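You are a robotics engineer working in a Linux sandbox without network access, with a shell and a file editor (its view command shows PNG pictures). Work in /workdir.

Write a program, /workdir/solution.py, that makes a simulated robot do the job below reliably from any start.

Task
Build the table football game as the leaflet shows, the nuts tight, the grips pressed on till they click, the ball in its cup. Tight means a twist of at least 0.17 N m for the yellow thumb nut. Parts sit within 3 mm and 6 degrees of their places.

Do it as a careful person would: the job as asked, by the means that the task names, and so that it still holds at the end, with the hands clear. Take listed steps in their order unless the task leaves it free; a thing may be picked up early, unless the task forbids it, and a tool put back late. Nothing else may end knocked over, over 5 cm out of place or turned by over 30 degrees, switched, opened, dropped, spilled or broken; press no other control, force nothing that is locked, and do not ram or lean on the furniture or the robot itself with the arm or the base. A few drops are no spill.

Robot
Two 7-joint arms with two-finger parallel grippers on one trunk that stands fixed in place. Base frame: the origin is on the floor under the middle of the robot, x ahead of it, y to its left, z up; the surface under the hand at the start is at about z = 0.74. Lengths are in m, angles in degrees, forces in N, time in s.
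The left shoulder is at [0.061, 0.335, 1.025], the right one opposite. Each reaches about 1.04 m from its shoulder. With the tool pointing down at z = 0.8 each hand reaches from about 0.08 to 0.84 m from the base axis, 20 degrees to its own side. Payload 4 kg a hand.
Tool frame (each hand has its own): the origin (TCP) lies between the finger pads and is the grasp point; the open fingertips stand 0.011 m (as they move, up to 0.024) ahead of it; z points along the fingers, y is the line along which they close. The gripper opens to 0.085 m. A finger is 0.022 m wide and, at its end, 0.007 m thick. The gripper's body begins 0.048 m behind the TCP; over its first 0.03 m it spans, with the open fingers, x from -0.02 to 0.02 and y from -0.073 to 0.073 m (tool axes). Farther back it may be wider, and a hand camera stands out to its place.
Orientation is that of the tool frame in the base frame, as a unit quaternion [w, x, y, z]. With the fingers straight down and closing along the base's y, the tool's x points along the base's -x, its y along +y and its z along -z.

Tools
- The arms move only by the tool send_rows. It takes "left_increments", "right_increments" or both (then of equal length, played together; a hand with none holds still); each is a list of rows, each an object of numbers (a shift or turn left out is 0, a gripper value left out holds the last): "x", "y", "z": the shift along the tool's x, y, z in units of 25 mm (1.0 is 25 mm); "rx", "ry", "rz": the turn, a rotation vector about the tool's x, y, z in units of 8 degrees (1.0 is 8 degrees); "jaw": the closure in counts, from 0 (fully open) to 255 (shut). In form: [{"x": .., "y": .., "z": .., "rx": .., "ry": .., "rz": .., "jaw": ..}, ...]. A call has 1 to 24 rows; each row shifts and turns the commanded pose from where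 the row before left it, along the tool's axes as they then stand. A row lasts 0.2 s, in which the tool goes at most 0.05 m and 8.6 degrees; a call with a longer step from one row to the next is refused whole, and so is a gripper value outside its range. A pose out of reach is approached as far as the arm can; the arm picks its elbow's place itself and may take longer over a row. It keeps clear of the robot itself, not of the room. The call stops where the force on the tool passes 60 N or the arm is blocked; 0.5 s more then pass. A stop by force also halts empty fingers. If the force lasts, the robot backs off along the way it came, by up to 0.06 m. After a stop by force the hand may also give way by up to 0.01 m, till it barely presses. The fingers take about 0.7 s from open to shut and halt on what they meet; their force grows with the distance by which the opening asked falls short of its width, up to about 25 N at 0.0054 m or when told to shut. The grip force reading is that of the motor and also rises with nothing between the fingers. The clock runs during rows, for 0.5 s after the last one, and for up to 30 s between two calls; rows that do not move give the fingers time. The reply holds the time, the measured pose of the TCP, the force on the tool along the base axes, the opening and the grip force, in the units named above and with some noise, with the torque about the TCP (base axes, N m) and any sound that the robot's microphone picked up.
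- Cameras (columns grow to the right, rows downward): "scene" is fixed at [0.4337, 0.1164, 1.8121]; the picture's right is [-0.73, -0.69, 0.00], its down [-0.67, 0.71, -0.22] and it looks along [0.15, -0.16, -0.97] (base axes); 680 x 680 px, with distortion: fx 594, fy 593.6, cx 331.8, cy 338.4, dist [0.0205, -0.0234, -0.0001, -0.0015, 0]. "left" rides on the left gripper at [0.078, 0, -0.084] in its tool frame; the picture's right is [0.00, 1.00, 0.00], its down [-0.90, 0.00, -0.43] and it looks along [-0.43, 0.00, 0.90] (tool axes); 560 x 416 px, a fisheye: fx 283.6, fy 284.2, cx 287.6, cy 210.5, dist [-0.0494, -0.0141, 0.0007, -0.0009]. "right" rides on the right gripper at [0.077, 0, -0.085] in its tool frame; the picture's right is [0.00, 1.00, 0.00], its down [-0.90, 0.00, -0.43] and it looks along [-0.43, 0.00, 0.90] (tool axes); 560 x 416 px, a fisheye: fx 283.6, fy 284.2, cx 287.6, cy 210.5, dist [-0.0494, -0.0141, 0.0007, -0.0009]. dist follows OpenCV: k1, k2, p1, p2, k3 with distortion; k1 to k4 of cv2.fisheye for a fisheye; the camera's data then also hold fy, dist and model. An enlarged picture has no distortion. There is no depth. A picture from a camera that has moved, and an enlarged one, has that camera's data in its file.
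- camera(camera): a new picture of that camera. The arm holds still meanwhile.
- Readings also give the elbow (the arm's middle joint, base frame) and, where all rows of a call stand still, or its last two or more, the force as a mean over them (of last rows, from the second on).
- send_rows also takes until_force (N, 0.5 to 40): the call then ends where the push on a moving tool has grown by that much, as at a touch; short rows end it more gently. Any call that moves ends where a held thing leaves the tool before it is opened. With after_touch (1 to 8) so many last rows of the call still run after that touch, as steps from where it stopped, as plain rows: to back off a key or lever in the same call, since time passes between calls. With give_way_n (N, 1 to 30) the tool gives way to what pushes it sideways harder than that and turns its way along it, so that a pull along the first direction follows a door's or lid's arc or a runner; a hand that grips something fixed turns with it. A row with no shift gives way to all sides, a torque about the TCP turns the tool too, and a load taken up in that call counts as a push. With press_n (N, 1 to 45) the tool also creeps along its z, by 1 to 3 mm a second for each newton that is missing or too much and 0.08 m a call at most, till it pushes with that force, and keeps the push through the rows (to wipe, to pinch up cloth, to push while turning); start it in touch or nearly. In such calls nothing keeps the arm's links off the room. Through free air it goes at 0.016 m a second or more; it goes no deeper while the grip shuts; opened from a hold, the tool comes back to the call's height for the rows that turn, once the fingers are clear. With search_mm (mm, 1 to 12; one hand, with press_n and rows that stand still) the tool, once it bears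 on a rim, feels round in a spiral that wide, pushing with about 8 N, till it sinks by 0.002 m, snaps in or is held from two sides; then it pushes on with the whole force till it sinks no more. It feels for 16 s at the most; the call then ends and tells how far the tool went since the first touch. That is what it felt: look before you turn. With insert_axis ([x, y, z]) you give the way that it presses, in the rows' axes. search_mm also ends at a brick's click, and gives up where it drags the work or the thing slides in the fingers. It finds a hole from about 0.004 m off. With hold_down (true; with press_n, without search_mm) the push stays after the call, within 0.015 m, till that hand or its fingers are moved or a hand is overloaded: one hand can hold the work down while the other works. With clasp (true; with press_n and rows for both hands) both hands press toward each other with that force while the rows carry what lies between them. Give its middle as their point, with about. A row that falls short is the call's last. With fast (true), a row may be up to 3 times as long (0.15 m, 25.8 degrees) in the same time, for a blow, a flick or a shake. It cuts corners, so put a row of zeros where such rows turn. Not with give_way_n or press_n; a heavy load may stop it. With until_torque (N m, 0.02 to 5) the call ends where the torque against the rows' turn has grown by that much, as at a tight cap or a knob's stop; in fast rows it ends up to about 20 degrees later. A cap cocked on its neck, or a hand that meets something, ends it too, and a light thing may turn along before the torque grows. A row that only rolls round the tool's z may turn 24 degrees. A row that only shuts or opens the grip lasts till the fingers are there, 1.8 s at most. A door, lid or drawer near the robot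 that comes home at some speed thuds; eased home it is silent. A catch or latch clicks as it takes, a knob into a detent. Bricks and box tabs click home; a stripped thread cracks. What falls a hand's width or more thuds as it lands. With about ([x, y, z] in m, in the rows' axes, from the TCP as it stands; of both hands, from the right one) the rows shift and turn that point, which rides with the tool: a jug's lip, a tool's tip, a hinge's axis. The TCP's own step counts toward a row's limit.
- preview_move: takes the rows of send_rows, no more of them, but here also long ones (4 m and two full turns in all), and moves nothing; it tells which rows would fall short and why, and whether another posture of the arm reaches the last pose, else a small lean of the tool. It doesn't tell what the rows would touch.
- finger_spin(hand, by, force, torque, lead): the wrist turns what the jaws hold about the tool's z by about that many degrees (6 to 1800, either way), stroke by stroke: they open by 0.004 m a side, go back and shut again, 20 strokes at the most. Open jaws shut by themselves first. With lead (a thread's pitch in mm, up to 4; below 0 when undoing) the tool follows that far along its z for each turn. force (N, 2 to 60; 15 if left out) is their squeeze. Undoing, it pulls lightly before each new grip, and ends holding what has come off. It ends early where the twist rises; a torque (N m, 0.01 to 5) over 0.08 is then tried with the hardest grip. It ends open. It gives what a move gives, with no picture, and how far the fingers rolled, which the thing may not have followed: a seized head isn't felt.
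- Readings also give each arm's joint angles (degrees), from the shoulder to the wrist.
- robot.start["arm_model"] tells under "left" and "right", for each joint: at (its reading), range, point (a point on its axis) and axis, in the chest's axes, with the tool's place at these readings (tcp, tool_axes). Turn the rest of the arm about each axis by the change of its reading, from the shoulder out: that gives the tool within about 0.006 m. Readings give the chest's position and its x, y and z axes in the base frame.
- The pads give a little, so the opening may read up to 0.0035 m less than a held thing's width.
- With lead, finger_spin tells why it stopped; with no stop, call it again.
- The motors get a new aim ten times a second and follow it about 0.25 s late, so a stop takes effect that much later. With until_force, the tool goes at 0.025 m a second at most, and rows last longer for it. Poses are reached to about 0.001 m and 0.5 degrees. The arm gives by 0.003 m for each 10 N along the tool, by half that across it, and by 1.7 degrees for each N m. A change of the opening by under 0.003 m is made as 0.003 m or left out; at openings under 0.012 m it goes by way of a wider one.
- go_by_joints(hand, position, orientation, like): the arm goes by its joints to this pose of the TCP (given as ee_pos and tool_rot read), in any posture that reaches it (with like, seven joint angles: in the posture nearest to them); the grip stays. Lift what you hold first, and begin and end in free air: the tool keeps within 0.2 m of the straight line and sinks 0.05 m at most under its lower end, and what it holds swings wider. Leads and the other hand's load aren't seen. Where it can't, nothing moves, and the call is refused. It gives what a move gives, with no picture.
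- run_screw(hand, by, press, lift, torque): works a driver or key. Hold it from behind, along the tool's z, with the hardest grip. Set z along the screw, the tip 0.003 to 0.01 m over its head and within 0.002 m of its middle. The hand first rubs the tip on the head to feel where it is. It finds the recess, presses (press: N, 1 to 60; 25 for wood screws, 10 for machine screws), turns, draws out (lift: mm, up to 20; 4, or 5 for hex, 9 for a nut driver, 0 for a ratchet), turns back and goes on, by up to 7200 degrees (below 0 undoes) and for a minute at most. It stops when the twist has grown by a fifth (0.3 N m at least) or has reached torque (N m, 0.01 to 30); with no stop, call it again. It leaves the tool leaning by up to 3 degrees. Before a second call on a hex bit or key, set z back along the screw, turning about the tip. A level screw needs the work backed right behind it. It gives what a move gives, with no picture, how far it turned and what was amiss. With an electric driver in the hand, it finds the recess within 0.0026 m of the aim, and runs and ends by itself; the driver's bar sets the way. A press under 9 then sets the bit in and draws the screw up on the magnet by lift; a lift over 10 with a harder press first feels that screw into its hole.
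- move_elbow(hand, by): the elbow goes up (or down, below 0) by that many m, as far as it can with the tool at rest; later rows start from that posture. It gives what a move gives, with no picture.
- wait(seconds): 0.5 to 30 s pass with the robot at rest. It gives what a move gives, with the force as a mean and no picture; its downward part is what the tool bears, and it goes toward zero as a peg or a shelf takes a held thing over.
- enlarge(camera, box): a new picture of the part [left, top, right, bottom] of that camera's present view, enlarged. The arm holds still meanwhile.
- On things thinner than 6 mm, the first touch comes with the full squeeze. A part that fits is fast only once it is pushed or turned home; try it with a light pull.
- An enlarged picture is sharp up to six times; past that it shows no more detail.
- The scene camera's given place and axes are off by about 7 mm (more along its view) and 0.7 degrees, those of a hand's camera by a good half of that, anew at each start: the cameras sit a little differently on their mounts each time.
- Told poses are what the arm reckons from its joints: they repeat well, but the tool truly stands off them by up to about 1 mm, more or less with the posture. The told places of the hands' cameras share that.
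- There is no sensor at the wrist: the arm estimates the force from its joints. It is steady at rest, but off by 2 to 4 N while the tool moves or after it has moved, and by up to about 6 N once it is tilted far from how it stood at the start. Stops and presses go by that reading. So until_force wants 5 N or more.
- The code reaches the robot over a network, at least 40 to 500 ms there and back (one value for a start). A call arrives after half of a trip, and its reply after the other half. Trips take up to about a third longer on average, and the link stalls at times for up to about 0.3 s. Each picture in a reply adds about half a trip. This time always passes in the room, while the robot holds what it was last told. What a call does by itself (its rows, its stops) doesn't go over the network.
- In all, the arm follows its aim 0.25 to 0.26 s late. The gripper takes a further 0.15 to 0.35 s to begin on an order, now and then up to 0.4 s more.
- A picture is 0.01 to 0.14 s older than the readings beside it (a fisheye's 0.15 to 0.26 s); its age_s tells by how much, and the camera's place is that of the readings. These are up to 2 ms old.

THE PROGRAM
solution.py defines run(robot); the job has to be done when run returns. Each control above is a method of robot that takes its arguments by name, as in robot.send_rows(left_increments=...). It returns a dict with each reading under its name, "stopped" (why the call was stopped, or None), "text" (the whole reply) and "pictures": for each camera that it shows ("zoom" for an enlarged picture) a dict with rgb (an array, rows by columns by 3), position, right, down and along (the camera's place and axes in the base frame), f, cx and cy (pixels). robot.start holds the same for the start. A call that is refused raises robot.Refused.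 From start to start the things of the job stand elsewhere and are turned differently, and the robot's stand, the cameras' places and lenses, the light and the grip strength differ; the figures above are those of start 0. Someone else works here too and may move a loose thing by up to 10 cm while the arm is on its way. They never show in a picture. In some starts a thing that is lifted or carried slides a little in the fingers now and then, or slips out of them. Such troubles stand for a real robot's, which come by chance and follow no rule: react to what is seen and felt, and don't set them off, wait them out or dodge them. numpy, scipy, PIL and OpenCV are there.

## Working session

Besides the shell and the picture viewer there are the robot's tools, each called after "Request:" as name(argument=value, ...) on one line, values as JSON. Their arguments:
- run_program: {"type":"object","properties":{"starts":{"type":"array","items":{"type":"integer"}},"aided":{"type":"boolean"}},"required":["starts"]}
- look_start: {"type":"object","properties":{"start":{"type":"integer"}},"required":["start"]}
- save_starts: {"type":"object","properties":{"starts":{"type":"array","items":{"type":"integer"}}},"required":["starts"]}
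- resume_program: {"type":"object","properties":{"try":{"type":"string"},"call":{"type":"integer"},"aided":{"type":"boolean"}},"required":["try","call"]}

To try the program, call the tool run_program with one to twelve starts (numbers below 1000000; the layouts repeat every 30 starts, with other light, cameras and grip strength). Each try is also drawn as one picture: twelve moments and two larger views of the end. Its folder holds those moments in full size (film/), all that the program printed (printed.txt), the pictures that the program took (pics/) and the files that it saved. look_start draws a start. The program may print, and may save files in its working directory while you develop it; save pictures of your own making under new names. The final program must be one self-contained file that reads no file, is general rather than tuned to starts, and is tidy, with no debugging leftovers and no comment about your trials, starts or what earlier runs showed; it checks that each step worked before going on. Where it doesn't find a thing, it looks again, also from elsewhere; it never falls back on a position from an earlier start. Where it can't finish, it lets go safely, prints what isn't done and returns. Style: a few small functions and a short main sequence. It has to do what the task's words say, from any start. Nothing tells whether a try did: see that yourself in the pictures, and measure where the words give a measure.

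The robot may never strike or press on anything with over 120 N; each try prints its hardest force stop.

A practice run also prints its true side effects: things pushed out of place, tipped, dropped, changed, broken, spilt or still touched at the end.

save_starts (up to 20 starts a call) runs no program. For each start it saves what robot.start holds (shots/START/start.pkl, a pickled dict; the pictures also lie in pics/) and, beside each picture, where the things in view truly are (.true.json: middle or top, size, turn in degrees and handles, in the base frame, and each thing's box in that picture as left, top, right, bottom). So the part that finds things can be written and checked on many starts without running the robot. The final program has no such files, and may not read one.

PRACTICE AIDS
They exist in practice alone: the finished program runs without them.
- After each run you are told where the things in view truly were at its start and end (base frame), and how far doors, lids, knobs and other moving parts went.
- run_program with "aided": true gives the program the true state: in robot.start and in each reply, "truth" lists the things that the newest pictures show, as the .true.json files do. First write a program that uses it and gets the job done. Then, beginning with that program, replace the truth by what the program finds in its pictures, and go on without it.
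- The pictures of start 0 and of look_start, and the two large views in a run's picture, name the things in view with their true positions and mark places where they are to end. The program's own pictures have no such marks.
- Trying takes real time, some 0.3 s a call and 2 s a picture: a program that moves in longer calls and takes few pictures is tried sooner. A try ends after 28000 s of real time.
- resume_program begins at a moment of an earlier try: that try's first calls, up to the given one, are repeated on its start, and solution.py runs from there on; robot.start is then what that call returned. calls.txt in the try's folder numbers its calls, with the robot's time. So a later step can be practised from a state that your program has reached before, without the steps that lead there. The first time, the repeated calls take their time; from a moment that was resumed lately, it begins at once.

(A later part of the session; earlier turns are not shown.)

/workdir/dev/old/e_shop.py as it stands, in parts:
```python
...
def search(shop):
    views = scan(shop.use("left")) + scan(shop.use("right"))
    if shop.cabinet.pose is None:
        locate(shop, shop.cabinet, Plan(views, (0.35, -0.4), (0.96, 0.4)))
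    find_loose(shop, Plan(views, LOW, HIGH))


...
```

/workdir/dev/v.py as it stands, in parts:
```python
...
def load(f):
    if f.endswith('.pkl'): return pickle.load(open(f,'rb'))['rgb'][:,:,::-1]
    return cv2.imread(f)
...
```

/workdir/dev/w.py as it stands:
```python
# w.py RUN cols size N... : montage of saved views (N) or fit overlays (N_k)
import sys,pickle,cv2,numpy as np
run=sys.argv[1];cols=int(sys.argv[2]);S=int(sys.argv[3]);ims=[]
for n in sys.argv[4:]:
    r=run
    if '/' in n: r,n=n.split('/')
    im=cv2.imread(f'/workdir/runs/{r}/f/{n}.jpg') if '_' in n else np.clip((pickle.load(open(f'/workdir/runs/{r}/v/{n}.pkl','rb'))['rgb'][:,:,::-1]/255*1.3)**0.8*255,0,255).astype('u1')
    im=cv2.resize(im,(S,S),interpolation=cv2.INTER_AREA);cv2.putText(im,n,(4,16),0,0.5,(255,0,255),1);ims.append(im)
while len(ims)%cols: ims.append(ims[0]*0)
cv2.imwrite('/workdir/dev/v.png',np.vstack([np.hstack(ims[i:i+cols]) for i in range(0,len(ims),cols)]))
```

Request:
run_program(starts=[66,64,82,92,97,100,102,103,104,105], aided=true)

```text
start 66: the program ran to its end; ended at 801 s after 367 calls; force stops 0; side effects: none; picture: runs/024_start66/film.png
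truly, at the start (base frame, m): football cabinet middle [0.741, 0.033, 0.784], turned -94.0 degrees; red defence rod middle [0.713, 0.334, 0.783], turned -90.0 degrees; blue attack rod middle [0.736, 0.294, 0.783], turned 90.0 degrees; red attack rod middle [0.713, 0.426, 0.783], turned -90.0 degrees; blue defence rod middle [0.736, 0.386, 0.783], turned 90.0 degrees; red goal middle [0.651, -0.214, 0.766], turned 101.0 degrees; red score bar middle [0.567, -0.205, 0.757], turned -4.0 degrees; top rail middle [0.503, 0.027, 0.746], turned -92.0 degrees; blue goal middle [0.669, -0.463, 0.766], turned -161.0 degrees; blue score bar middle [0.544, -0.442, 0.757], turned 52.0 degrees; top rail middle [0.595, 0.107, 0.746], turned -88.0 degrees; small ball middle [0.623, 0.36, 0.795], turned -90.0 degrees; red rod grip middle [0.764, -0.314, 0.749], turned -89.0 degrees; blue rod grip middle [0.76, -0.237, 0.749], turned 57.0 degrees; red rod grip middle [0.688, -0.295, 0.749], turned -77.0 degrees; blue rod grip middle [0.588, -0.322, 0.749], turned 109.0 degrees
truly, at the end (base frame, m): football cabinet middle [0.533, -0.054, 0.784], turned -91.0 degrees; red defence rod middle [0.713, 0.334, 0.783], turned -90.0 degrees; blue attack rod middle [0.736, 0.294, 0.783], turned 90.0 degrees; red attack rod middle [0.713, 0.426, 0.783], turned -90.0 degrees; blue defence rod middle [0.736, 0.386, 0.783], turned 90.0 degrees; red goal middle [0.599, -0.566, 0.761], turned 44.0 degrees; red score bar middle [0.511, -0.542, 0.757], turned 176.0 degrees; top rail middle [0.521, 0.363, 0.746], turned -92.0 degrees; blue goal middle [0.669, -0.463, 0.766], turned -161.0 degrees; blue score bar middle [0.544, -0.442, 0.757], turned 52.0 degrees; top rail middle [0.658,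 0.57, 0.746], turned 2.0 degrees; small ball middle [0.623, 0.36, 0.795], turned -90.0 degrees; red rod grip middle [0.764, -0.314, 0.749], turned -89.0 degrees; blue rod grip middle [0.76, -0.237, 0.749], turned 57.0 degrees; red rod grip middle [0.688, -0.295, 0.749], turned -77.0 degrees; blue rod grip middle [0.588, -0.322, 0.749], turned 109.0 degrees
red goal: the red goal has slid in the fingers
red goal: the red goal slipped out of the fingers
red goal: the right hand doesn't get there (the hand fell short)
red goal: the right hand doesn't get there (the hand fell short)
red goal: the right hand doesn't get there (the hand fell short)
red goal: the right hand doesn't get there (the hand fell short)

start 64: the program ran to its end; ended at 1087 s after 503 calls; force stops 0; side effects: tf goal1 is still touched; picture: runs/024_start64/film.png
truly, at the start (base frame, m): football cabinet middle [0.658, 0.185, 0.784], turned -89.0 degrees; red defence rod middle [0.663, 0.434, 0.783], turned -90.0 degrees; blue attack rod middle [0.686, 0.394, 0.783], turned 90.0 degrees; red attack rod middle [0.663, 0.526, 0.783], turned -90.0 degrees; blue defence rod middle [0.686, 0.486, 0.783], turned 90.0 degrees; red goal middle [0.814, -0.206, 0.766], turned -88.0 degrees; red score bar middle [0.481, -0.282, 0.757], turned -74.0 degrees; top rail middle [0.458, 0.177, 0.746], turned 91.0 degrees; blue goal middle [0.644, -0.399, 0.766], turned 15.0 degrees; blue score bar middle [0.632, -0.11, 0.757], turned 30.0 degrees; top rail middle [0.502, 0.188, 0.746], turned -93.0 degrees; small ball middle [0.573, 0.46, 0.795], turned -90.0 degrees; red rod grip middle [0.764, -0.072, 0.749], turned -99.0 degrees; blue rod grip middle [0.661, -0.204, 0.749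], turned 113.0 degrees; red rod grip middle [0.588, -0.214, 0.749], turned -76.0 degrees; blue rod grip middle [0.514, -0.195, 0.749], turned 65.0 degrees
truly, at the end (base frame, m): football cabinet middle [0.499, -0.054, 0.784], turned -90.0 degrees; red defence rod middle [0.663, 0.434, 0.783], turned -90.0 degrees; blue attack rod middle [0.686, 0.394, 0.783], turned 90.0 degrees; red attack rod middle [0.663, 0.526, 0.783], turned -90.0 degrees; blue defence rod middle [0.686, 0.486, 0.783], turned 90.0 degrees; red goal middle [0.515, 0.103, 0.778], turned 90.0 degrees; red score bar middle [0.51, -0.351, 0.757], turned -75.0 degrees; top rail middle [0.446, 0.396, 0.746], turned 91.0 degrees; blue goal middle [0.623, -0.39, 0.881], turned 11.0 degrees; blue score bar middle [0.718, -0.295, 0.757], turned -150.0 degrees; top rail middle [0.493, 0.517, 0.746], turned -92.0 degrees; small ball middle [0.573, 0.46, 0.795], turned -90.0 degrees; red rod grip middle [0.553, -0.409, 0.749], turned -100.0 degrees; blue rod grip middle [0.702, -0.478, 0.749], turned 68.0 degrees; red rod grip middle [0.578, -0.477, 0.749], turned -75.0 degrees; blue rod grip middle [0.483, -0.449, 0.75], turned 65.0 degrees
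blue goal: the fingers missed the blue goal
blue goal: the blue goal has slid in the fingers
blue goal: the blue goal has slid in the fingers
blue goal: the blue goal has slid in the fingers
blue goal: the blue goal has slid in the fingers
blue goal: the blue goal has slid in the fingers

start 82: the program ran to its end; ended at 1033 s after 484 calls; force stops 0; side effects: tf goal0 is still touched; picture: runs/024_start82/film.png
truly, at the start (base frame, m): football cabinet middle [0.69, -0.013, 0.784], turned -87.0 degrees; red defence rod middle [0.663, 0.234, 0.783], turned -90.0 degrees; blue attack rod middle [0.686, 0.194, 0.783], turned 90.0 degrees; red attack rod middle [0.663, 0.326, 0.783], turned -90.0 degrees; blue defence rod middle [0.686, 0.286, 0.783], turned 90.0 degrees; red goal middle [0.644, -0.305, 0.766], turned -10.0 degrees; red score bar middle [0.634, -0.528, 0.757], turned 80.0 degrees; top rail middle [0.46, -0.058, 0.746], turned -94.0 degrees; blue goal middle [0.812, -0.283, 0.766], turned -69.0 degrees; blue score bar middle [0.482, -0.307, 0.757], turned 12.0 degrees; top rail middle [0.516, -0.022, 0.746], turned 88.0 degrees; small ball middle [0.573, 0.26, 0.795], turned -90.0 degrees; red rod grip middle [0.834, -0.405, 0.749], turned -72.0 degrees; blue rod grip middle [0.631, -0.413, 0.749], turned 75.0 degrees; red rod grip middle [0.567, -0.357, 0.749], turned -104.0 degrees; blue rod grip middle [0.548, -0.433, 0.749], turned 72.0 degrees
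truly, at the end (base frame, m): football cabinet middle [0.501, -0.057, 0.784], turned -91.0 degrees; red defence rod middle [0.663, 0.234, 0.783], turned -90.0 degrees; blue attack rod middle [0.687, 0.194, 0.783], turned 90.0 degrees; red attack rod middle [0.663, 0.326, 0.783], turned -90.0 degrees; blue defence rod middle [0.686, 0.286, 0.783], turned 90.0 degrees; red goal middle [0.45, -0.538, 0.881], turned -114.0 degrees; red score bar middle [0.634, -0.528, 0.757], turned 80.0 degrees; top rail middle [0.647, 0.476, 0.746], turned 41.0 degrees; blue goal middle [0.812, -0.283, 0.766], turned -69.0 degrees; blue score bar middle [0.483, -0.362, 0.757], turned -32.0 degrees; top rail middle [0.479, 0.347, 0.746], turned 88.0 degrees; small ball middle [0.573, 0.26, 0.795], turned -90.0 degrees; red rod grip middle [0.834, -0.405, 0.749], turned -72.0 degrees; blue rod grip middle [0.631, -0.413, 0.749], turned 75.0 degrees; red rod grip middle [0.567, -0.357, 0.749], turned -104.0 degrees; blue rod grip middle [0.548, -0.433, 0.749], turned 72.0 degrees
red goal: the thumb nut slipped out of the fingers
red goal: the red goal has slid in the fingers
red goal: the red goal doesn't go in
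red goal: the red goal has slid in the fingers
red goal: the red goal has slid in the fingers
red goal: the red goal has slid in the fingers

start 92: the program ran to its end; ended at 2492 s after 856 calls; force stops 0; side effects: none; picture: runs/024_start92/film.png
truly, at the start (base frame, m): football cabinet middle [0.694, 0.065, 0.784], turned -87.0 degrees; red defence rod middle [0.663, 0.334, 0.783], turned -90.0 degrees; blue attack rod middle [0.686, 0.294, 0.783], turned 90.0 degrees; red attack rod middle [0.663, 0.426, 0.783], turned -90.0 degrees; blue defence rod middle [0.686, 0.386, 0.783], turned 90.0 degrees; red goal middle [0.724, -0.374, 0.766], turned 37.0 degrees; red score bar middle [0.476, -0.192, 0.757], turned 175.0 degrees; top rail middle [0.464, 0.062, 0.746], turned -90.0 degrees; blue goal middle [0.575, -0.392, 0.766], turned -127.0 degrees; blue score bar middle [0.552, -0.202, 0.757], turned -25.0 degrees; top rail middle [0.526, 0.084, 0.746], turned -98.0 degrees; small ball middle [0.573, 0.36, 0.795], turned -90.0 degrees; red rod grip middle [0.721, -0.295, 0.749], turned -90.0 degrees; blue rod grip middle [0.65, -0.187, 0.749], turned 91.0 degrees; red rod grip middle [0.598, -0.302, 0.749], turned -104.0 degrees; blue rod grip middle [0.496, -0.305, 0.749], turned 121.0 degrees
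truly, at the end (base frame, m): football cabinet middle [0.496, -0.052, 0.784], turned -90.0 degrees; red defence rod middle [0.498, 0.047, 0.786], turned -90.0 degrees; blue attack rod middle [0.523, -0.019, 0.786], turned 90.0 degrees; red attack rod middle [0.498, -0.086, 0.786], turned -90.0 degrees; blue defence rod middle [0.523, -0.152, 0.786], turned 90.0 degrees; red goal middle [0.511, 0.105, 0.778], turned 90.0 degrees; red score bar middle [0.511, 0.094, 0.821], turned 90.0 degrees; top rail middle [0.597, -0.052, 0.81], turned -90.0 degrees; blue goal middle [0.51, -0.209, 0.778], turned -90.0 degrees; blue score bar middle [0.511, -0.198, 0.821], turned -90.0 degrees; top rail middle [0.425, -0.053, 0.81], turned -90.0 degrees; small ball middle [0.404, -0.053, 0.795], turned -90.0 degrees; red rod grip middle [0.371, -0.086, 0.798], turned -90.0 degrees; blue rod grip middle [0.65, -0.152, 0.798], turned 90.0 degrees; red rod grip middle [0.372, 0.048, 0.798], turned -90.0 degrees; blue rod grip middle [0.65, -0.019, 0.798], turned 90.0 degrees
red goal: something is in the way of the top rail

start 97: the program ran to its end; ended at 940 s after 466 calls; force stops 0; side effects: tf goal1 is still touched; picture: runs/024_start97/film.png
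truly, at the start (base frame, m): football cabinet middle [0.723, 0.069, 0.784], turned -100.0 degrees; red defence rod middle [0.664, 0.334, 0.783], turned -90.0 degrees; blue attack rod middle [0.686, 0.294, 0.783], turned 90.0 degrees; red attack rod middle [0.664, 0.426, 0.783], turned -90.0 degrees; blue defence rod middle [0.686, 0.386, 0.783], turned 90.0 degrees; red goal middle [0.718, -0.387, 0.766], turned -46.0 degrees; red score bar middle [0.495, -0.196, 0.757], turned 6.0 degrees; top rail middle [0.466, 0.062, 0.746], turned 87.0 degrees; blue goal middle [0.587, -0.462, 0.766], turned 24.0 degrees; blue score bar middle [0.535, -0.143, 0.757], turned 4.0 degrees; top rail middle [0.528, 0.113, 0.746], turned -93.0 degrees; small ball middle [0.573, 0.36, 0.795], turned -90.0 degrees; red rod grip middle [0.788, -0.286, 0.749], turned -109.0 degrees; blue rod grip middle [0.658, -0.29, 0.749], turned 71.0 degrees; red rod grip middle [0.565, -0.304, 0.749], turned -104.0 degrees; blue rod grip middle [0.468, -0.305, 0.749], turned 80.0 degrees
truly, at the end (base frame, m): football cabinet middle [0.496, -0.058, 0.784], turned -90.0 degrees; red defence rod middle [0.664, 0.334, 0.783], turned -90.0 degrees; blue attack rod middle [0.686, 0.294, 0.783], turned 90.0 degrees; red attack rod middle [0.664, 0.426, 0.783], turned -90.0 degrees; blue defence rod middle [0.686, 0.386, 0.783], turned 90.0 degrees; red goal middle [0.512, 0.099, 0.778], turned 89.0 degrees; red score bar middle [0.669, -0.502, 0.757], turned -174.0 degrees; top rail middle [0.469, 0.363, 0.746], turned 87.0 degrees; blue goal middle [0.562, -0.402, 0.881], turned 24.0 degrees; blue score bar middle [0.502, -0.484, 0.757], turned -131.0 degrees; top rail middle [0.641, 0.574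, 0.746], turned 42.0 degrees; small ball middle [0.573, 0.36, 0.795], turned -90.0 degrees; red rod grip middle [0.788, -0.286, 0.749], turned -109.0 degrees; blue rod grip middle [0.658, -0.29, 0.749], turned 71.0 degrees; red rod grip middle [0.565, -0.304, 0.749], turned -104.0 degrees; blue rod grip middle [0.468, -0.305, 0.749], turned 80.0 degrees
blue goal: the blue goal has slid in the fingers
blue goal: the blue goal has slid in the fingers
blue goal: the blue goal has slid in the fingers
blue goal: the blue goal has slid in the fingers
blue goal: the blue goal has slid in the fingers
blue goal: the blue goal has slid in the fingers

start 100: the program ran to its end; ended at 1997 s after 671 calls; force stops 0; side effects: none; picture: runs/024_start100/film.png
truly, at the start (base frame, m): football cabinet middle [0.679, -0.041, 0.784], turned -91.0 degrees; red defence rod middle [0.663, 0.234, 0.783], turned -90.0 degrees; blue attack rod middle [0.686, 0.194, 0.783], turned 90.0 degrees; red attack rod middle [0.663, 0.326, 0.783], turned -90.0 degrees; blue defence rod middle [0.686, 0.286, 0.783], turned 90.0 degrees; red goal middle [0.611, -0.31, 0.766], turned 68.0 degrees; red score bar middle [0.553, -0.569, 0.757], turned 69.0 degrees; top rail middle [0.449, -0.042, 0.746], turned -87.0 degrees; blue goal middle [0.776, -0.311, 0.766], turned -158.0 degrees; blue score bar middle [0.488, -0.273, 0.757], turned 0.0 degrees; top rail middle [0.511, -0.047, 0.746], turned -87.0 degrees; small ball middle [0.573, 0.26, 0.795], turned -90.0 degrees; red rod grip middle [0.759, -0.404, 0.749], turned -101.0 degrees; blue rod grip middle [0.651, -0.389, 0.749], turned 92.0 degrees; red rod grip middle [0.592, -0.448, 0.749], turned -107.0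 degrees; blue rod grip middle [0.55, -0.384, 0.749], turned 80.0 degrees
truly, at the end (base frame, m): football cabinet middle [0.483, -0.046, 0.784], turned -90.0 degrees; red defence rod middle [0.493, 0.053, 0.786], turned -90.0 degrees; blue attack rod middle [0.517, -0.014, 0.786], turned 90.0 degrees; red attack rod middle [0.496, -0.079, 0.786], turned -90.0 degrees; blue defence rod middle [0.521, -0.147, 0.786], turned 90.0 degrees; red goal middle [0.499, 0.111, 0.778], turned 90.0 degrees; red score bar middle [0.553, -0.569, 0.757], turned 69.0 degrees; top rail middle [0.411, -0.046, 0.81], turned -90.0 degrees; blue goal middle [0.497, -0.204, 0.778], turned -90.0 degrees; blue score bar middle [0.493, -0.342, 0.757], turned -44.0 degrees; top rail middle [0.583, -0.047, 0.81], turned -90.0 degrees; small ball middle [0.573, 0.26, 0.795], turned -90.0 degrees; red rod grip middle [0.759, -0.404, 0.749], turned -101.0 degrees; blue rod grip middle [0.651, -0.389, 0.749], turned 92.0 degrees; red rod grip middle [0.592, -0.448, 0.749], turned -107.0 degrees; blue rod grip middle [0.55, -0.384, 0.749], turned 80.0 degrees
red goal: no way down to the red goal (stopped in row 2 (right hand): the force on the tool changed by as much as was asked)
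thumb nut: the thumb nut doesn't run down its stud
thumb nut: the thumb nut slipped out of the fingers
thumb nut: no way is found to move the thumb nut
thumb nut: no way is found to move the thumb nut
thumb nut: no way is found to move the thumb nut

start 102: the program ran to its end; ended at 808 s after 310 calls; force stops 0; side effects: none; picture: runs/024_start102/film.png
truly, at the start (base frame, m): football cabinet middle [0.717, 0.118, 0.784], turned -86.0 degrees; red defence rod middle [0.714, 0.384, 0.783], turned -90.0 degrees; blue attack rod middle [0.736, 0.344, 0.783], turned 90.0 degrees; red attack rod middle [0.714, 0.476, 0.783], turned -90.0 degrees; blue defence rod middle [0.736, 0.436, 0.783], turned 90.0 degrees; red goal middle [0.716, -0.129, 0.766], turned 90.0 degrees; red score bar middle [0.51, -0.135, 0.757], turned 3.0 degrees; top rail middle [0.506, 0.092, 0.746], turned -84.0 degrees; blue goal middle [0.854, -0.188, 0.766], turned 84.0 degrees; blue score bar middle [0.557, -0.115, 0.757], turned 176.0 degrees; top rail middle [0.567, 0.123, 0.746], turned -88.0 degrees; small ball middle [0.623, 0.41, 0.795], turned -90.0 degrees; red rod grip middle [0.727, -0.195, 0.749], turned -69.0 degrees; blue rod grip middle [0.717, -0.256, 0.749], turned 110.0 degrees; red rod grip middle [0.634, -0.238, 0.749], turned -120.0 degrees; blue rod grip middle [0.56, -0.268, 0.749], turned 85.0 degrees
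truly, at the end (base frame, m): football cabinet middle [0.717, 0.118, 0.784], turned -86.0 degrees; red defence rod middle [0.714, 0.384, 0.783], turned -90.0 degrees; blue attack rod middle [0.736, 0.344, 0.783], turned 90.0 degrees; red attack rod middle [0.714, 0.476, 0.783], turned -90.0 degrees; blue defence rod middle [0.736, 0.436, 0.783], turned 90.0 degrees; red goal middle [0.543, -0.35, 0.766], turned 90.0 degrees; red score bar middle [0.554, -0.456, 0.757], turned -132.0 degrees; top rail middle [0.53, 0.494, 0.746], turned -84.0 degrees; blue goal middle [0.854, -0.188, 0.766], turned 84.0 degrees; blue score bar middle [0.71, -0.441, 0.757], turned 132.0 degrees; top rail middle [0.605, 0.163, 0.746], turned -81.0 degrees; small ball middle [0.623, 0.41, 0.795], turned -90.0 degrees; red rod grip middle [0.533, -0.537, 0.749], turned -69.0 degrees; blue rod grip middle [0.717, -0.256, 0.749], turned 110.0 degrees; red rod grip middle [0.655, -0.53, 0.749], turned -120.0 degrees; blue rod grip middle [0.639, -0.363, 0.749], turned 86.0 degrees
red goal: the fingers missed the top rail
red goal: no way is found to move the top rail
red goal: no way is found to move the top rail
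red goal: no way is found to move the top rail
red goal: no way is found to move the top rail
red goal: no way is found to move the top rail

start 103: the program ran to its end; ended at 933 s after 437 calls; force stops 0; side effects: tf goal0 is still touched; picture: runs/024_start103/film.png
truly, at the start (base frame, m): football cabinet middle [0.783, -0.005, 0.784], turned 88.0 degrees; red defence rod middle [0.663, 0.284, 0.783], turned -90.0 degrees; blue attack rod middle [0.686, 0.244, 0.783], turned 90.0 degrees; red attack rod middle [0.663, 0.376, 0.783], turned -90.0 degrees; blue defence rod middle [0.686, 0.336, 0.783], turned 90.0 degrees; red goal middle [0.674, -0.253, 0.766], turned 18.0 degrees; red score bar middle [0.658, -0.443, 0.757], turned -169.0 degrees; top rail middle [0.475, 0.052, 0.746], turned -93.0 degrees; blue goal middle [0.579, -0.12, 0.766], turned 113.0 degrees; blue score bar middle [0.558, -0.238, 0.757], turned -31.0 degrees; top rail middle [0.513, 0.01, 0.746], turned -90.0 degrees; small ball middle [0.573, 0.31, 0.795], turned -90.0 degrees; red rod grip middle [0.721, -0.332, 0.749], turned -71.0 degrees; blue rod grip middle [0.636, -0.332, 0.749], turned 83.0 degrees; red rod grip middle [0.552, -0.337, 0.749], turned -115.0 degrees; blue rod grip middle [0.523, -0.404, 0.749], turned 75.0 degrees
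truly, at the end (base frame, m): football cabinet middle [0.529, -0.056, 0.784], turned 89.0 degrees; red defence rod middle [0.663, 0.284, 0.783], turned -90.0 degrees; blue attack rod middle [0.686, 0.244, 0.783], turned 90.0 degrees; red attack rod middle [0.663, 0.376, 0.783], turned -90.0 degrees; blue defence rod middle [0.686, 0.336, 0.783], turned 90.0 degrees; red goal middle [0.575, -0.419, 0.881], turned 17.0 degrees; red score bar middle [0.658, -0.443, 0.757], turned -169.0 degrees; top rail middle [0.659, 0.531, 0.746], turned 42.0 degrees; blue goal middle [0.509, -0.549, 0.766], turned 113.0 degrees; blue score bar middle [0.653, -0.556, 0.757], turned -76.0 degrees; top rail middle [0.492, 0.398, 0.746], turned -90.0 degrees; small ball middle [0.573, 0.31, 0.795], turned -90.0 degrees; red rod grip middle [0.721, -0.332, 0.749], turned -71.0 degrees; blue rod grip middle [0.636, -0.332, 0.749], turned 83.0 degrees; red rod grip middle [0.552, -0.337, 0.749], turned -115.0 degrees; blue rod grip middle [0.523, -0.404, 0.749], turned 75.0 degrees
red goal: the red goal has slid in the fingers
red goal: the red goal has slid in the fingers
red goal: the red goal has slid in the fingers
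red goal: the red goal has slid in the fingers
red goal: the red goal has slid in the fingers
red goal: the red goal has slid in the fingers

start 104: the program ran to its end; ended at 2369 s after 901 calls; force stops 0; side effects: none; picture: runs/024_start104/film.png
truly, at the start (base frame, m): football cabinet middle [0.691, 0.052, 0.784], turned -91.0 degrees; red defence rod middle [0.663, 0.334, 0.783], turned -90.0 degrees; blue attack rod middle [0.686, 0.294, 0.783], turned 90.0 degrees; red attack rod middle [0.663, 0.426, 0.783], turned -90.0 degrees; blue defence rod middle [0.686, 0.386, 0.783], turned 90.0 degrees; red goal middle [0.61, -0.22, 0.766], turned -36.0 degrees; red score bar middle [0.632, -0.462, 0.757], turned 5.0 degrees; top rail middle [0.46, 0.073, 0.746], turned -93.0 degrees; blue goal middle [0.766, -0.188, 0.766], turned -70.0 degrees; blue score bar middle [0.531, -0.169, 0.757], turned 2.0 degrees; top rail middle [0.555, 0.059, 0.746], turned -89.0 degrees; small ball middle [0.573, 0.36, 0.795], turned -90.0 degrees; red rod grip middle [0.708, -0.308, 0.749], turned -86.0 degrees; blue rod grip middle [0.634, -0.321, 0.749], turned 88.0 degrees; red rod grip middle [0.55, -0.31, 0.749], turned -96.0 degrees; blue rod grip middle [0.552, -0.364, 0.749], turned 118.0 degrees
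truly, at the end (base frame, m): football cabinet middle [0.502, -0.055, 0.784], turned -88.0 degrees; red defence rod middle [0.504, 0.043, 0.786], turned -88.0 degrees; blue attack rod middle [0.53, -0.022, 0.786], turned 92.0 degrees; red attack rod middle [0.507, -0.088, 0.786], turned -88.0 degrees; blue defence rod middle [0.533, -0.153, 0.786], turned 92.0 degrees; red goal middle [0.513, 0.102, 0.778], turned 92.0 degrees; red score bar middle [0.514, 0.091, 0.821], turned 92.0 degrees; top rail middle [0.431, -0.056, 0.81], turned -88.0 degrees; blue goal middle [0.521, -0.212, 0.778], turned -89.0 degrees; blue score bar middle [0.522, -0.201, 0.821], turned -88.0 degrees; top rail middle [0.603, -0.054, 0.81], turned -88.0 degrees; small ball middle [0.41, -0.058, 0.795], turned -88.0 degrees; red rod grip middle [0.38, -0.093, 0.798], turned -88.0 degrees; blue rod grip middle [0.657, -0.019, 0.798], turned 92.0 degrees; red rod grip middle [0.378, 0.04, 0.798], turned -88.0 degrees; blue rod grip middle [0.66, -0.149, 0.798], turned 92.0 degrees
red grip: the red grip doesn't click

start 105: the program ran to its end; ended at 591 s after 285 calls; force stops 0; side effects: tf goal0 is still touched; picture: runs/024_start105/film.png
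truly, at the start (base frame, m): football cabinet middle [0.733, 0.076, 0.784], turned -100.0 degrees; red defence rod middle [0.663, 0.334, 0.783], turned -90.0 degrees; blue attack rod middle [0.686, 0.294, 0.783], turned 90.0 degrees; red attack rod middle [0.663, 0.426, 0.783], turned -90.0 degrees; blue defence rod middle [0.686, 0.386, 0.783], turned 90.0 degrees; red goal middle [0.711, -0.224, 0.766], turned -12.0 degrees; red score bar middle [0.473, -0.191, 0.757], turned -22.0 degrees; top rail middle [0.451, 0.076, 0.746], turned -87.0 degrees; blue goal middle [0.674, -0.381, 0.766], turned -3.0 degrees; blue score bar middle [0.543, -0.199, 0.757], turned 7.0 degrees; top rail middle [0.566, 0.052, 0.746], turned 91.0 degrees; small ball middle [0.573, 0.36, 0.795], turned -90.0 degrees; red rod grip middle [0.605, -0.222, 0.749], turned -98.0 degrees; blue rod grip middle [0.682, -0.302, 0.749], turned 107.0 degrees; red rod grip middle [0.561, -0.319, 0.749], turned -115.0 degrees; blue rod grip middle [0.488, -0.33, 0.749], turned 93.0 degrees
truly, at the end (base frame, m): football cabinet middle [0.733, 0.076, 0.784], turned -100.0 degrees; red defence rod middle [0.663, 0.334, 0.783], turned -90.0 degrees; blue attack rod middle [0.686, 0.294, 0.783], turned 90.0 degrees; red attack rod middle [0.663, 0.426, 0.783], turned -90.0 degrees; blue defence rod middle [0.686, 0.386, 0.783], turned 90.0 degrees; red goal middle [0.695, -0.296, 0.881], turned -14.0 degrees; red score bar middle [0.473, -0.191, 0.757], turned -22.0 degrees; top rail middle [0.451, 0.076, 0.746], turned -87.0 degrees; blue goal middle [0.674, -0.381, 0.766], turned -3.0 degrees; blue score bar middle [0.543, -0.199, 0.757], turned 7.0 degrees; top rail middle [0.566, 0.052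, 0.746], turned 91.0 degrees; small ball middle [0.573, 0.36, 0.795], turned -90.0 degrees; red rod grip middle [0.605, -0.222, 0.749], turned -98.0 degrees; blue rod grip middle [0.682, -0.302, 0.749], turned 107.0 degrees; red rod grip middle [0.561, -0.319, 0.749], turned -115.0 degrees; blue rod grip middle [0.488, -0.33, 0.749], turned 93.0 degrees
red goal: the red goal has slid in the fingers
red goal: the red goal has slid in the fingers
red goal: the red goal has slid in the fingers
red goal: the red goal has slid in the fingers
red goal: the red goal has slid in the fingers
red goal: the red goal has slid in the fingers
```

```bash
cd /workdir/runs; grep -H " hold " 024_*/log.txt | grep goal | cut -c10-200 | sed 's/log.txt://' | awk 'NR%3==0' | head -50; cat ../dev/s2.txt
```

```text
100/#224 t526 hold blue goal 0.1114 0.7901 0.8672 [-1.49  0.61  0.  ] [-2.08  0.8   0.57] 0.1024 TRUE [-4.15  2.34  0.22] {'yaw': -158.0, 'tilt': 0}
103/#58 t148 hold red goal 0.442 0.7504 0.8415 [-1.03 -0.31  0.  ] [-1.17 -0.25  0.99] 0.1451 TRUE [ 1.9  -3.48  0.06] {'yaw': 18.0, 'tilt': 0}
103/#204 t478 hold red goal 0.6408 0.6591 0.9882 [-0.95 -0.17  0.  ] [-0.8  -0.21  1.37] -0.9229 TRUE [ 1.02 -3.4   0.23] {'yaw': 18.0, 'tilt': 0}
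103/#294 t657 hold red goal 0.5038 0.6216 0.8992 [-0.88 -0.05  0.  ] [-0.75 -0.17  1.62] -1.074 TRUE [ 1.87 -3.78  0.15] {'yaw': 18.0, 'tilt': 0}
103/#342 t751 hold red goal 0.2903 0.3982 0.9908 [2.07 0.51 0.  ] [-1.67 -0.21  3.35] 3.005 TRUE [ 2.55 -3.75  3.38] {'yaw': 17.0, 'tilt': 4}
103/#435 t930 hold red goal 0.5891 0.6426 0.895 [-0.95 -0.29  0.  ] [-0.91 -0.27  1.36] -0.6601 TRUE [ 1.55 -3.08  0.51] {'yaw': 17.0, 'tilt': 0}
104/#69 t165 hold red goal 0.6875 0.8029 0.8773 [ 0.29 -0.68  0.  ] [ 0.46 -0.44  1.67] -1.835 TRUE [-1.54  0.86 -0.15] {'yaw': -37.0, 'tilt': 0}
104/#249 t546 hold blue goal 0.732 0.9185 0.951 [-0.44 -0.22  0.  ] [-1.03 -0.2   0.54] 0.5975 TRUE [-1.11  1.13 -0.7 ] {'yaw': -69.0, 'tilt': 0}
105/#62 t150 hold red goal 0.5569 0.6125 0.9982 [-1.07 -0.11  0.  ] [-1.23 -0.28  1.72] -0.8699 TRUE [-1.11  0.77  0.19] {'yaw': -12.0, 'tilt': 0}
105/#147 t318 hold red goal 0.5687 0.6555 0.9974 [-1.31 -0.3   0.  ] [-1.25 -0.29  1.47] -0.9386 TRUE [-1.17  0.86  0.62] {'yaw': -13.0, 'tilt': 0}
105/#195 t411 hold red goal 0.5114 0.6299 0.9972 [-1.49 -0.13  0.  ] [-1.42 -0.2   1.65] -1.099 TRUE [-0.41  0.75  0.32] {'yaw': -13.0, 'tilt': 0}
105/#283 t588 hold red goal 0.548 0.6417 0.9896 [-1.36 -0.18  0.  ] [-1.36 -0.24  1.62] -0.9468 TRUE [-0.57  1.56  0.03] {'yaw': -14.0, 'tilt': 0}
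64/#262 t606 hold red goal 0.2406 0.5617 0.8248 [2.1  0.93 0.  ] [-1.53 -0.14  2.56] 2.338 TRUE [-0.53 -1.3   1.86] {'yaw': 89.0, 'tilt': 3}
64/#324 t730 hold blue goal 0.5018 0.6698 0.9892 [0.46 0.5  0.  ] [0.97 0.52 1.38] -1.416 TRUE [ 1.97 -0.81  0.84] {'yaw': 10.0, 'tilt': 0}
64/#413 t908 hold blue goal 0.4547 0.6655 0.9383 [0.15 0.71 0.  ] [0.78 0.71 1.37] -1.559 TRUE [ 1.43 -0.48  0.09] {'yaw': 11.0, 'tilt': 0}
64/#459 t999 hold blue goal 0.5276 0.7004 0.9882 [0.21 0.55 0.  ] [0.66 0.57 1.24] -1.231 TRUE [ 2.34 -1.41 -0.29] {'yaw': 11.0, 'tilt': 0}
66/#58 t145 hold red goal 0.6594 0.8775 0.9137 [-0.49 -0.41  0.  ] [ 0.41 -0.53  1.9 ] -2.099 TRUE [-1.66 -2.85 -0.26] {'yaw': 100.0, 'tilt': 0}
66/#202 t462 hold red goal 0.6276 0.6217 0.8901 [-0.02  0.02  0.  ] [ 0.3  -0.03  1.12] -1.047 TRUE [ 1.93  0.17 -0.34] {'yaw': 89.0, 'tilt': 0}
82/#229 t504 hold red goal 0.1284 0.1978 0.9925 [2.48 0.48 0.  ] [-2.44  0.45  7.96] 10.15 TRUE [3.63 2.37 8.19] {'yaw': -10.0, 'tilt': 12}
82/#282 t605 hold red goal 0.6272 0.6374 0.8832 [0.99 0.54 0.  ] [0.23 0.01 1.08] -0.9566 TRUE [ 0.74  0.21 -0.03] {'yaw': 90.0, 'tilt': 0}
82/#390 t853 hold red goal 0.5577 0.6608 0.9958 [0.13 0.5  0.  ] [0.55 0.51 1.29] -1.235 TRUE [3.91 2.81 0.44] {'yaw': -114.0, 'tilt': 0}
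82/#439 t946 hold red goal 0.7494 0.7019 0.9951 [-0.64  0.53  0.  ] [-0.3   0.54  1.12] -1.074 TRUE [ 3.42  2.66 -0.17] {'yaw': -114.0, 'tilt': 0}
92/#253 t626 hold red goal 0.4393 0.8465 0.986 [-1.44  0.85  0.  ] [-1.15  0.86  0.76] -0.8954 TRUE [ 2.15 -0.23 -0.51] {'yaw': 37.0, 'tilt': 0}
92/#286 t689 hold blue goal 0.9502 0.9456 0.956 [0.04 0.02 0.  ] [-0.19  0.01  0.22] 0.3106 TRUE [ 0.1  -0.75 -0.1 ] {'yaw': -90.0, 'tilt': 0}
97/#240 t522 hold blue goal 0.6905 0.6682 0.9991 [-0.59 -0.28  0.  ] [-0.3  -0.28  1.43] -1.224 TRUE [ 3.23 -2.66 -0.03] {'yaw': 24.0, 'tilt': 0}
97/#286 t608 hold blue goal 0.6753 0.6644 0.999 [-0.76 -0.24  0.  ] [-0.64 -0.24  1.43] -0.993 TRUE [ 3.44 -3.17  0.33] {'yaw': 24.0, 'tilt': 0}
97/#374 t773 hold blue goal 0.4417 0.4649 0.9916 [ 0.54 -0.99  0.  ] [-0.81 -0.35  3.39] -0.4383 TRUE [ 2.58 -2.99  2.14] {'yaw': 24.0, 'tilt': 1}
97/#420 t857 hold blue goal 0.7424 0.7276 0.9993 [-0.84 -0.23  0.  ] [-0.63 -0.23  1.08] -0.8945 TRUE [ 2.34 -3.36 -0.34] {'yaw': 24.0, 'tilt': 0}
0 goal0:0 goal1:1 goal2:1 goal3:2 goal4:1 goal5:FAIL@0.94,-0.24,gap105 rod0:0 rod1:0 rail0:0 nut0:0 nut1:1 nut2:2 grip0:0 grip1:1 grip2:1 bar0:0 bar1:1
1 goal0:1 goal1:1 goal2:2 goal3:2 goal4:1 goal5:3 rod0:0 rod1:FAIL@0.63,0.13,gap12 rail0:0 nut0:0 nut1:1 nut2:2 grip0:0 grip1:FAIL@0.64,-0.18,gap13 grip2:1 bar0:0 bar1:1
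2 goal0:0 goal1:1 goal2:2 goal3:1 goal4:1 goal5:3 rod0:0 rod1:1 rail0:0 nut0:0 nut1:FAIL@0.54,-0.30,gap12 nut2:2 grip0:0 grip1:1 grip2:1 bar0:0 bar1:1
3 goal0:0 goal1:1 goal2:1 goal3:1 goal4:1 goal5:2 rod0:1 rod1:0 rail0:0 nut0:0 nut1:FAIL@0.52,-0.29,gap21 nut2:FAIL@0.54,-0.26,gap13 grip0:0 grip1:1 grip2:1 bar0:0 bar1:1
4 goal0:0 goal1:1 goal2:2 goal3:1 goal4:1 goal5:3 rod0:0 rod1:0 rail0:0 nut0:0 nut1:1 nut2:3 grip0:FAIL@0.57,-0.28,gap18 grip1:1 grip2:1 bar0:0 bar1:1
5 goal0:0 goal1:1 goal2:1 goal3:2 goal4:2 goal5:2 rod0:1 rod1:0 rail0:0 nut0:0 nut1:FAIL@0.85,-0.24,gap16 nut2:4 grip0:0 grip1:1 grip2:1 bar0:0 bar1:1
6 goal0:0 goal1:1 goal2:1 goal3:2 goal4:1 goal5:2 rod0:0 rod1:1 rail0:0 nut0:1 nut1:FAIL@0.66,-0.13,gap5 nut2:2 grip0:FAIL@0.77,-0.29,gap15 grip1:1 grip2:1 bar0:0 bar1:1
9 goal0:0 goal1:2 goal2:1 goal3:1 goal4:1 goal5:2 rod0:0 rod1:0 rail0:0 nut0:0 nut1:1 nut2:3 grip0:0 grip1:1 grip2:1 bar0:0 bar1:1
12 goal0:0 goal1:2 goal2:2 goal3:2 goal4:1 goal5:3 rod0:0 rod1:0 rail0:0 nut0:0 nut1:1 nut2:3 grip0:0 grip1:1 grip2:1 bar0:0 bar1:1
13 goal0:0 goal1:2 goal2:1 goal3:2 goal4:1 goal5:2 rod0:0 rod1:0 rail0:0 nut0:0 nut1:2 nut2:2 grip0:1 grip1:1 grip2:1 bar0:0 bar1:1
18 goal0:0 goal1:2 goal2:FAIL@0.86,-0.22,gap71 goal3:1 goal4:FAIL@0.81,-0.25,gap40 goal5:3 rod0:0 rod1:0 rail0:0 nut0:0 nut1:1 nut2:FAIL@0.52,-0.30,gap17 grip0:FAIL@0.64,-0.20,gap13 grip1:1 grip2:FAIL@0.63,-0.19,gap11 bar0:0 bar1:FAIL@0.68,-0.31,gap56
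21 goal0:0 goal1:2 goal2:2 goal3:1 goal4:1 goal5:3 rod0:0 rod1:0 rail0:0 nut0:0 nut1:2 nut2:FAIL@0.56,-0.30,gap17 grip0:0 grip1:1 grip2:1 bar0:0 bar1:1
```

```bash
cd /workdir/dev; python3 w.py 024_start97 2 560 240_0 240_1 024_start105/62_0 024_start105/62_1; grep -H " hold " ../runs/024_*/log.txt | grep -v goal | awk '{k=$5; if($5=="score"||$5=="attack"||$5=="defence"){k=$6;s=$8;l=$9}else{s=$7;l=$8}; if(l-s>0.15||s<0.45) print}' | cut -c17-170 | sed 's/log.txt://' | head -40
```

```text
t100/#354 t753 hold top rail 0.3724 0.3768 0.3835 [-0.   -0.08  0.  ] [-0.   -0.08  0.85] 1.374 TRUE [-0.94 -1.09 -0.85] {'yaw': -91.0, 'tilt': 0}
t104/#282 t602 hold red defence rod 0.4752 0.4448 0.5587 [-0.05  0.01  0.  ] [ 0.06 -0.05  0.26] -2.371 TRUE [-0.79  0.3  -0.94] {'yaw': -90.0, 't
```

View /workdir/dev/v.png

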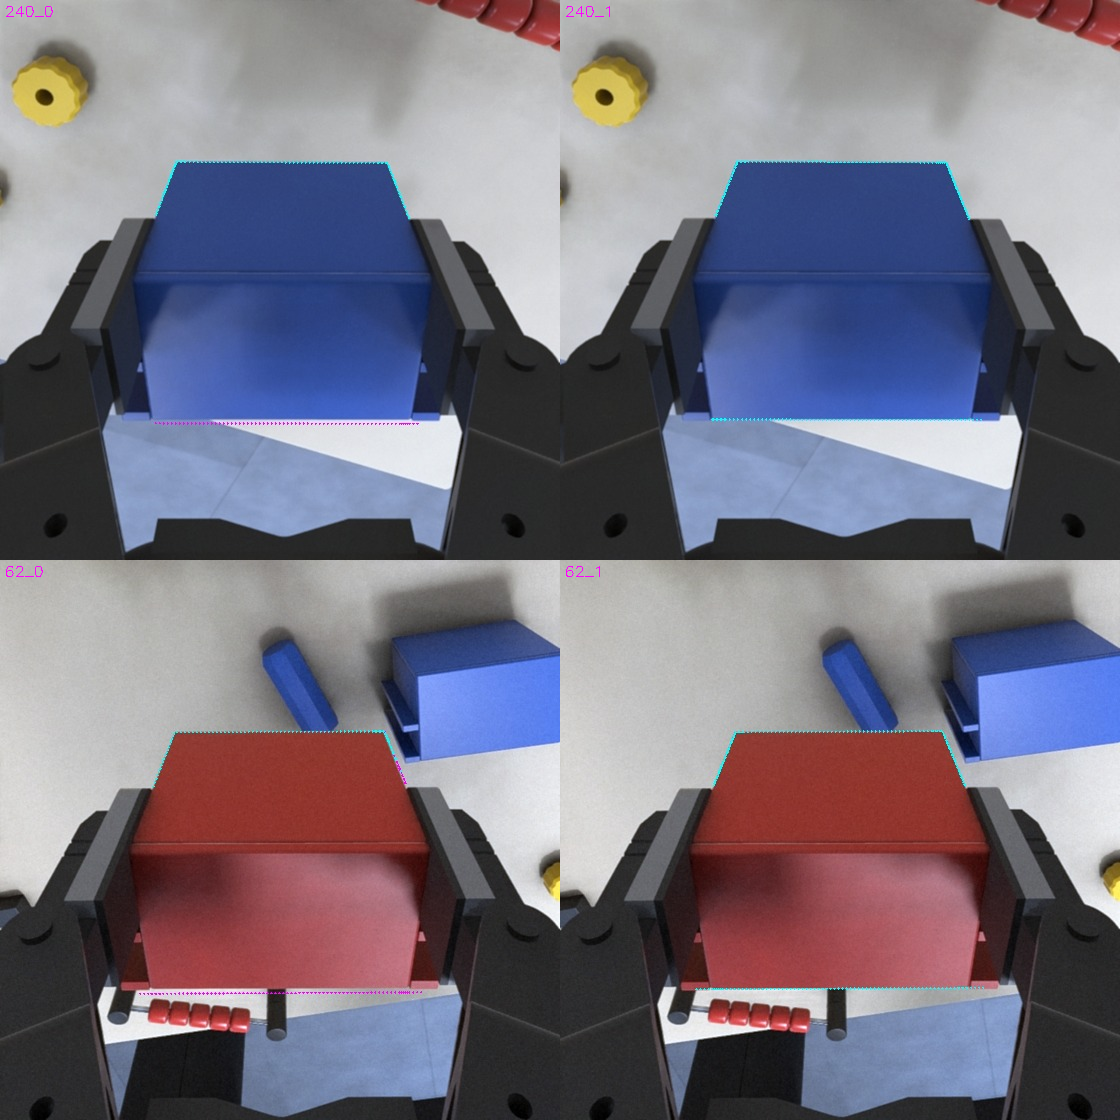

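```bash
cd /workdir/dev; cat lib.py; python3 - <<'EOF'
import json,glob
t=json.load(open(glob.glob('/workdir/shots/0/pics/*scene.true.json')[0]));t=t['things'] if isinstance(t,dict) else t
for x in t:
    if 'goal' in x['name']: print(x)
EOF
grep -H " hold " ../runs/024_*/log.txt | grep -v goal | sed 's/.*024_start//; s/.log.txt://' | python3 -c "
import sys,re,collections,numpy as np
D=collections.defaultdict(list)
for l in sys.stdin:
    m=re.match(r'(\S+) t\d+ hold (.*?) ([\d.e-]+) ([\d.e-]+) ([\d.e-]+) \[(.*?)\] \[(.*?)\] (\S+) (.*)',l)
    k=m[2].split()[-1];a=list(map(float,m[7].split()));t=re.search(r\"'tilt': (\d+)\",m[9])
    D[k].append([float(m[3]),float(m[4]),float(m[5]),a[0],a[2],float(m[8])])
    if float(m[5])-float(m[4])>0.12 or float(m[4])<0.4 or abs(a[2])>1.5 or abs(float(m[8]))>3: print(l.strip()[:170])
for k,v in D.items(): v=np.array(v);print(k,len(v),np.median(v,0).round(2),v.std(0).round(2))
"
```

```text
import os
_src=''.join(open('/workdir/dev/'+f).read() for f in ('a_base.py','b_vision.py','c_models.py','d_find.py','e_shop.py','f_steps.py'))
exec(_src)
import pickle
np.set_printoptions(suppress=True, precision=2, linewidth=200)
def log(*a): pass
def show(*a): pass
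def loadv(run,n):
    d=pickle.load(open(f'/workdir/runs/{run}/v/{n}.pkl','rb'))
    v=View.__new__(View); v.__dict__=d; v.rgb=d['rgb'].astype('f4')/255*1.6
    return v
def P(x,y,z,yaw): return shift(x/1000,y/1000,z/1000)@turn(z=yaw)
def overlay(v,solids,box=None,S=560,around=()):
    im=np.clip(v.rgb*190,0,255).astype('u1')[:,:,::-1].copy()
    if box is None:
        px=v.project(corners_of(solids)); c=(px.min(0)+px.max(0))/2; r=np.ptp(px,axis=0).max()/2+20; box=(*(c-r),*(c+r))
    k=S/(box[2]-box[0])
    im=cv2.warpAffine(im,np.array([[k,0,-k*box[0]],[0,k,-k*box[1]]]),(S,S),flags=cv2.INTER_CUBIC)
    for col,c in solids:
        h=cv2.convexHull(((v.project(c)-box[:2])*k*8).astype('i4')); cv2.polylines(im,[h],True,(255,255,0),1,cv2.LINE_AA,shift=3)
    return im
def montage(ims,cols):
    while len(ims)%cols: ims.append(ims[0]*0)
    cv2.imwrite('/workdir/dev/v.png',np.vstack([np.hstack(ims[i:i+cols]) for i in range(0,len(ims),cols)]))
{'name': 'red goal', 'centre': [0.89, -0.215, 0.766], 'size': [0.042, 0.074, 0.052], 'yaw': 156.0, 'tilt': 0, 'foot_top_z': [0.74, 0.792], 'box': [258, 157, 300, 201]}
{'name': 'blue goal', 'centre': [0.548, -0.305, 0.766], 'size': [0.042, 0.074, 0.052], 'yaw': 161.0, 'tilt': 0, 'foot_top_z': [0.74, 0.792], 'box': [422, 237, 469, 281]}
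100#354 t753 hold top rail 0.3724 0.3768 0.3835 [-0.   -0.08  0.  ] [-0.   -0.08  0.85] 1.374 TRUE [-0.94 -1.09 -0.85] {'yaw': -91.0, 'tilt': 0}
100#373 t788 hold top rail 0.2831 0.8089 0.8035 [-0.   -1.09  0.  ] [ 0.   -1.04  4.74] 3.436 TRUE [ 1.09 -0.9  -0.39] {'yaw': 48.0, 'tilt': 0}
100#379 t798 hold top rail 0.6287 0.6606 0.6758 [ 0.    0.22 -0.  ] [0.   0.41 0.55] 3.153 TRUE [ 0.2  -0.27 -0.87] {'yaw': -90.0, 'tilt': 0}
102#123 t344 hold blue grip 0.3849 0.8101 0.9457 [-0.13  0.94 -0.  ] [ 0.44  0.98 -0.27] -1.748 TRUE [0.95 0.07 0.13] {'yaw': 86.0, 'tilt': 90}
104#81 t191 hold blue score bar 0.833 0.8455 0.7682 [ 0.15 -0.12  0.  ] [ 0.52 -0.12 -1.71] -2.622 TRUE [ 0.05 -1.19  0.14] {'yaw': 2.0, 'tilt': 0}
104#123 t281 hold top rail 0.2521 0.9907 0.9955 [0.   0.74 0.  ] [0.   0.73 2.24] 1.34 TRUE [0.13 0.17 0.24] {'yaw': -89.0, 'tilt': 0}
104#137 t311 hold top rail 0.3542 0.952 0.9614 [ 0.84  0.62 -0.  ] [0.08 0.63 1.61] 2.13 TRUE [ 0.87  0.51 -0.06] {'yaw': -93.0, 'tilt': 0}
104#505 t1308 hold thumb nut 0.1908 0.9432 0.9442 [-1.7  -0.18 -0.  ] [-1.5  -0.22 -1.97] 3.743 no truth
104#511 t1317 hold thumb nut 0.9242 0.9165 0.9493 [-0.1   0.08 -0.  ] [ 0.3  -0.06 -1.82] 2.623 no truth
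104#565 t1773 hold red grip 0.417 0.9021 0.9997 [-1.62 -0.21 -0.  ] [-1.02 -0.08 -1.66] 0.6122 TRUE [-1.3  -0.03 -0.54] {'yaw': -86.0, 'tilt': 90}
104#570 t1781 hold red grip 0.7235 0.8827 1 [-0.62  0.21 -0.  ] [-0.02  0.01 -2.68] 3.061 TRUE [-0.37  0.22 -2.37] {'yaw': -91.0, 'tilt': 93}
104#674 t1980 hold red grip 0.8984 0.8912 0.9998 [ 0.02 -0.01 -0.  ] [ 0.65 -0.09 -1.64] 0.4043 TRUE [ 0.14  0.23 -0.87] {'yaw': -89.0, 'tilt': 90}
64#137 t324 hold thumb nut 0.3986 0.9131 0.9459 [ 1.1   0.51 -0.  ] [ 0.73  0.78 -1.25] 3.515 no truth
64#167 t394 hold top rail 0.7675 0.9813 0.9942 [-0.   -0.39  0.  ] [ 0.   -0.41  2.57] 1.39 TRUE [ 0.08 -0.53  0.14] {'yaw': -93.0, 'tilt': 0}
66#87 t216 hold thumb nut 0.8977 0.9461 0.9405 [ 0.05 -0.31 -0.  ] [ 0.12 -0.36 -1.74] 3.406 no truth
82#88 t202 hold thumb nut 0.7795 0.9043 0.9172 [-0.3   0.39 -0.  ] [-0.39  0.33 -1.42] 3.427 no truth
92#98 t253 hold thumb nut 0.325 0.9152 0.9515 [-1.38  0.17 -0.  ] [-0.59  0.34 -2.19] 2.922 no truth
92#334 t780 hold blue attack rod 0.7359 0.7512 0.8234 [ 0.27 -0.06 -0.  ] [ 0.81 -0.09 -1.68] -0.8572 TRUE [ 1.75  0.32 -0.3 ] {'yaw': 90.0, 'tilt': 90}
92#409 t912 hold top rail 0.9546 0.9547 0.9598 [0.   0.05 0.  ] [-0.    0.13  2.32] 0.8307 TRUE [ 0.05 -0.05  0.71] {'yaw': -8.0, 'tilt': 0}
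92#440 t968 hold top rail 0.6737 0.7241 0.7476 [0.   0.19 0.  ] [0.   0.25 1.76] 0.5915 TRUE [-0.31  0.55  0.69] {'yaw': -90.0, 'tilt': 0}
92#459 t1009 hold thumb nut 0.5102 0.7943 0.7898 [-0.39  0.98  0.  ] [ 2.02  0.92 -1.01] -3.852 no truth
92#520 t1306 hold thumb nut 0.4069 0.879 0.9198 [-0.95  0.58 -0.  ] [-0.62  0.79 -1.58] 2.541 no truth
92#525 t1315 hold thumb nut 0.8596 0.8904 0.8863 [-0.06  0.25 -0.  ] [ 0.42  0.22 -1.77] 2.713 no truth
92#583 t1782 hold thumb nut 0.827 0.836 0.9117 [-0.03  0.04 -0.  ] [ 0.7   0.41 -2.37] 3.049 no truth
92#750 t2290 hold blue grip 0.8173 0.8194 0.9488 [-0.01  0.02  0.  ] [ 0.6   0.03 -0.75] -0.8858 TRUE [ 0.26 -0.31 -0.63] {'yaw': 90.0, 'tilt': 90}
97#124 t284 hold top rail 0.6814 0.9221 0.9653 [0.15 0.42 0.  ] [-0.17  0.42  2.69] 1.558 TRUE [ 0.2   0.88 -0.36] {'yaw': 87.0, 'tilt': 0}
97#136 t310 hold top rail 0.5916 0.984 0.9993 [-0.03  0.62  0.  ] [0.06 0.58 1.61] 0.3735 TRUE [ 0.53  0.42 -0.03] {'yaw': -93.0, 'tilt': 0}
bar 21 [ 0.57  0.89  0.9  -0.16 -0.12 -0.11] [0.19 0.12 0.13 0.56 0.68 0.61]
rail 30 [0.68 0.98 0.99 0.   0.83 0.51] [0.24 0.17 0.17 0.2  1.05 1.11]
rod 24 [ 0.61  0.7   0.71  0.56 -0.8  -0.37] [0.12 0.09 0.08 0.49 0.83 0.78]
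nut 38 [ 0.72  0.91  0.93 -0.27 -0.91  0.79] [0.28 0.04 0.04 0.74 0.66 1.72]
grip 26 [ 0.51  0.93  0.99  0.41 -0.78 -0.13] [0.23 0.05 0.03 0.7  0.62 0.94]
```

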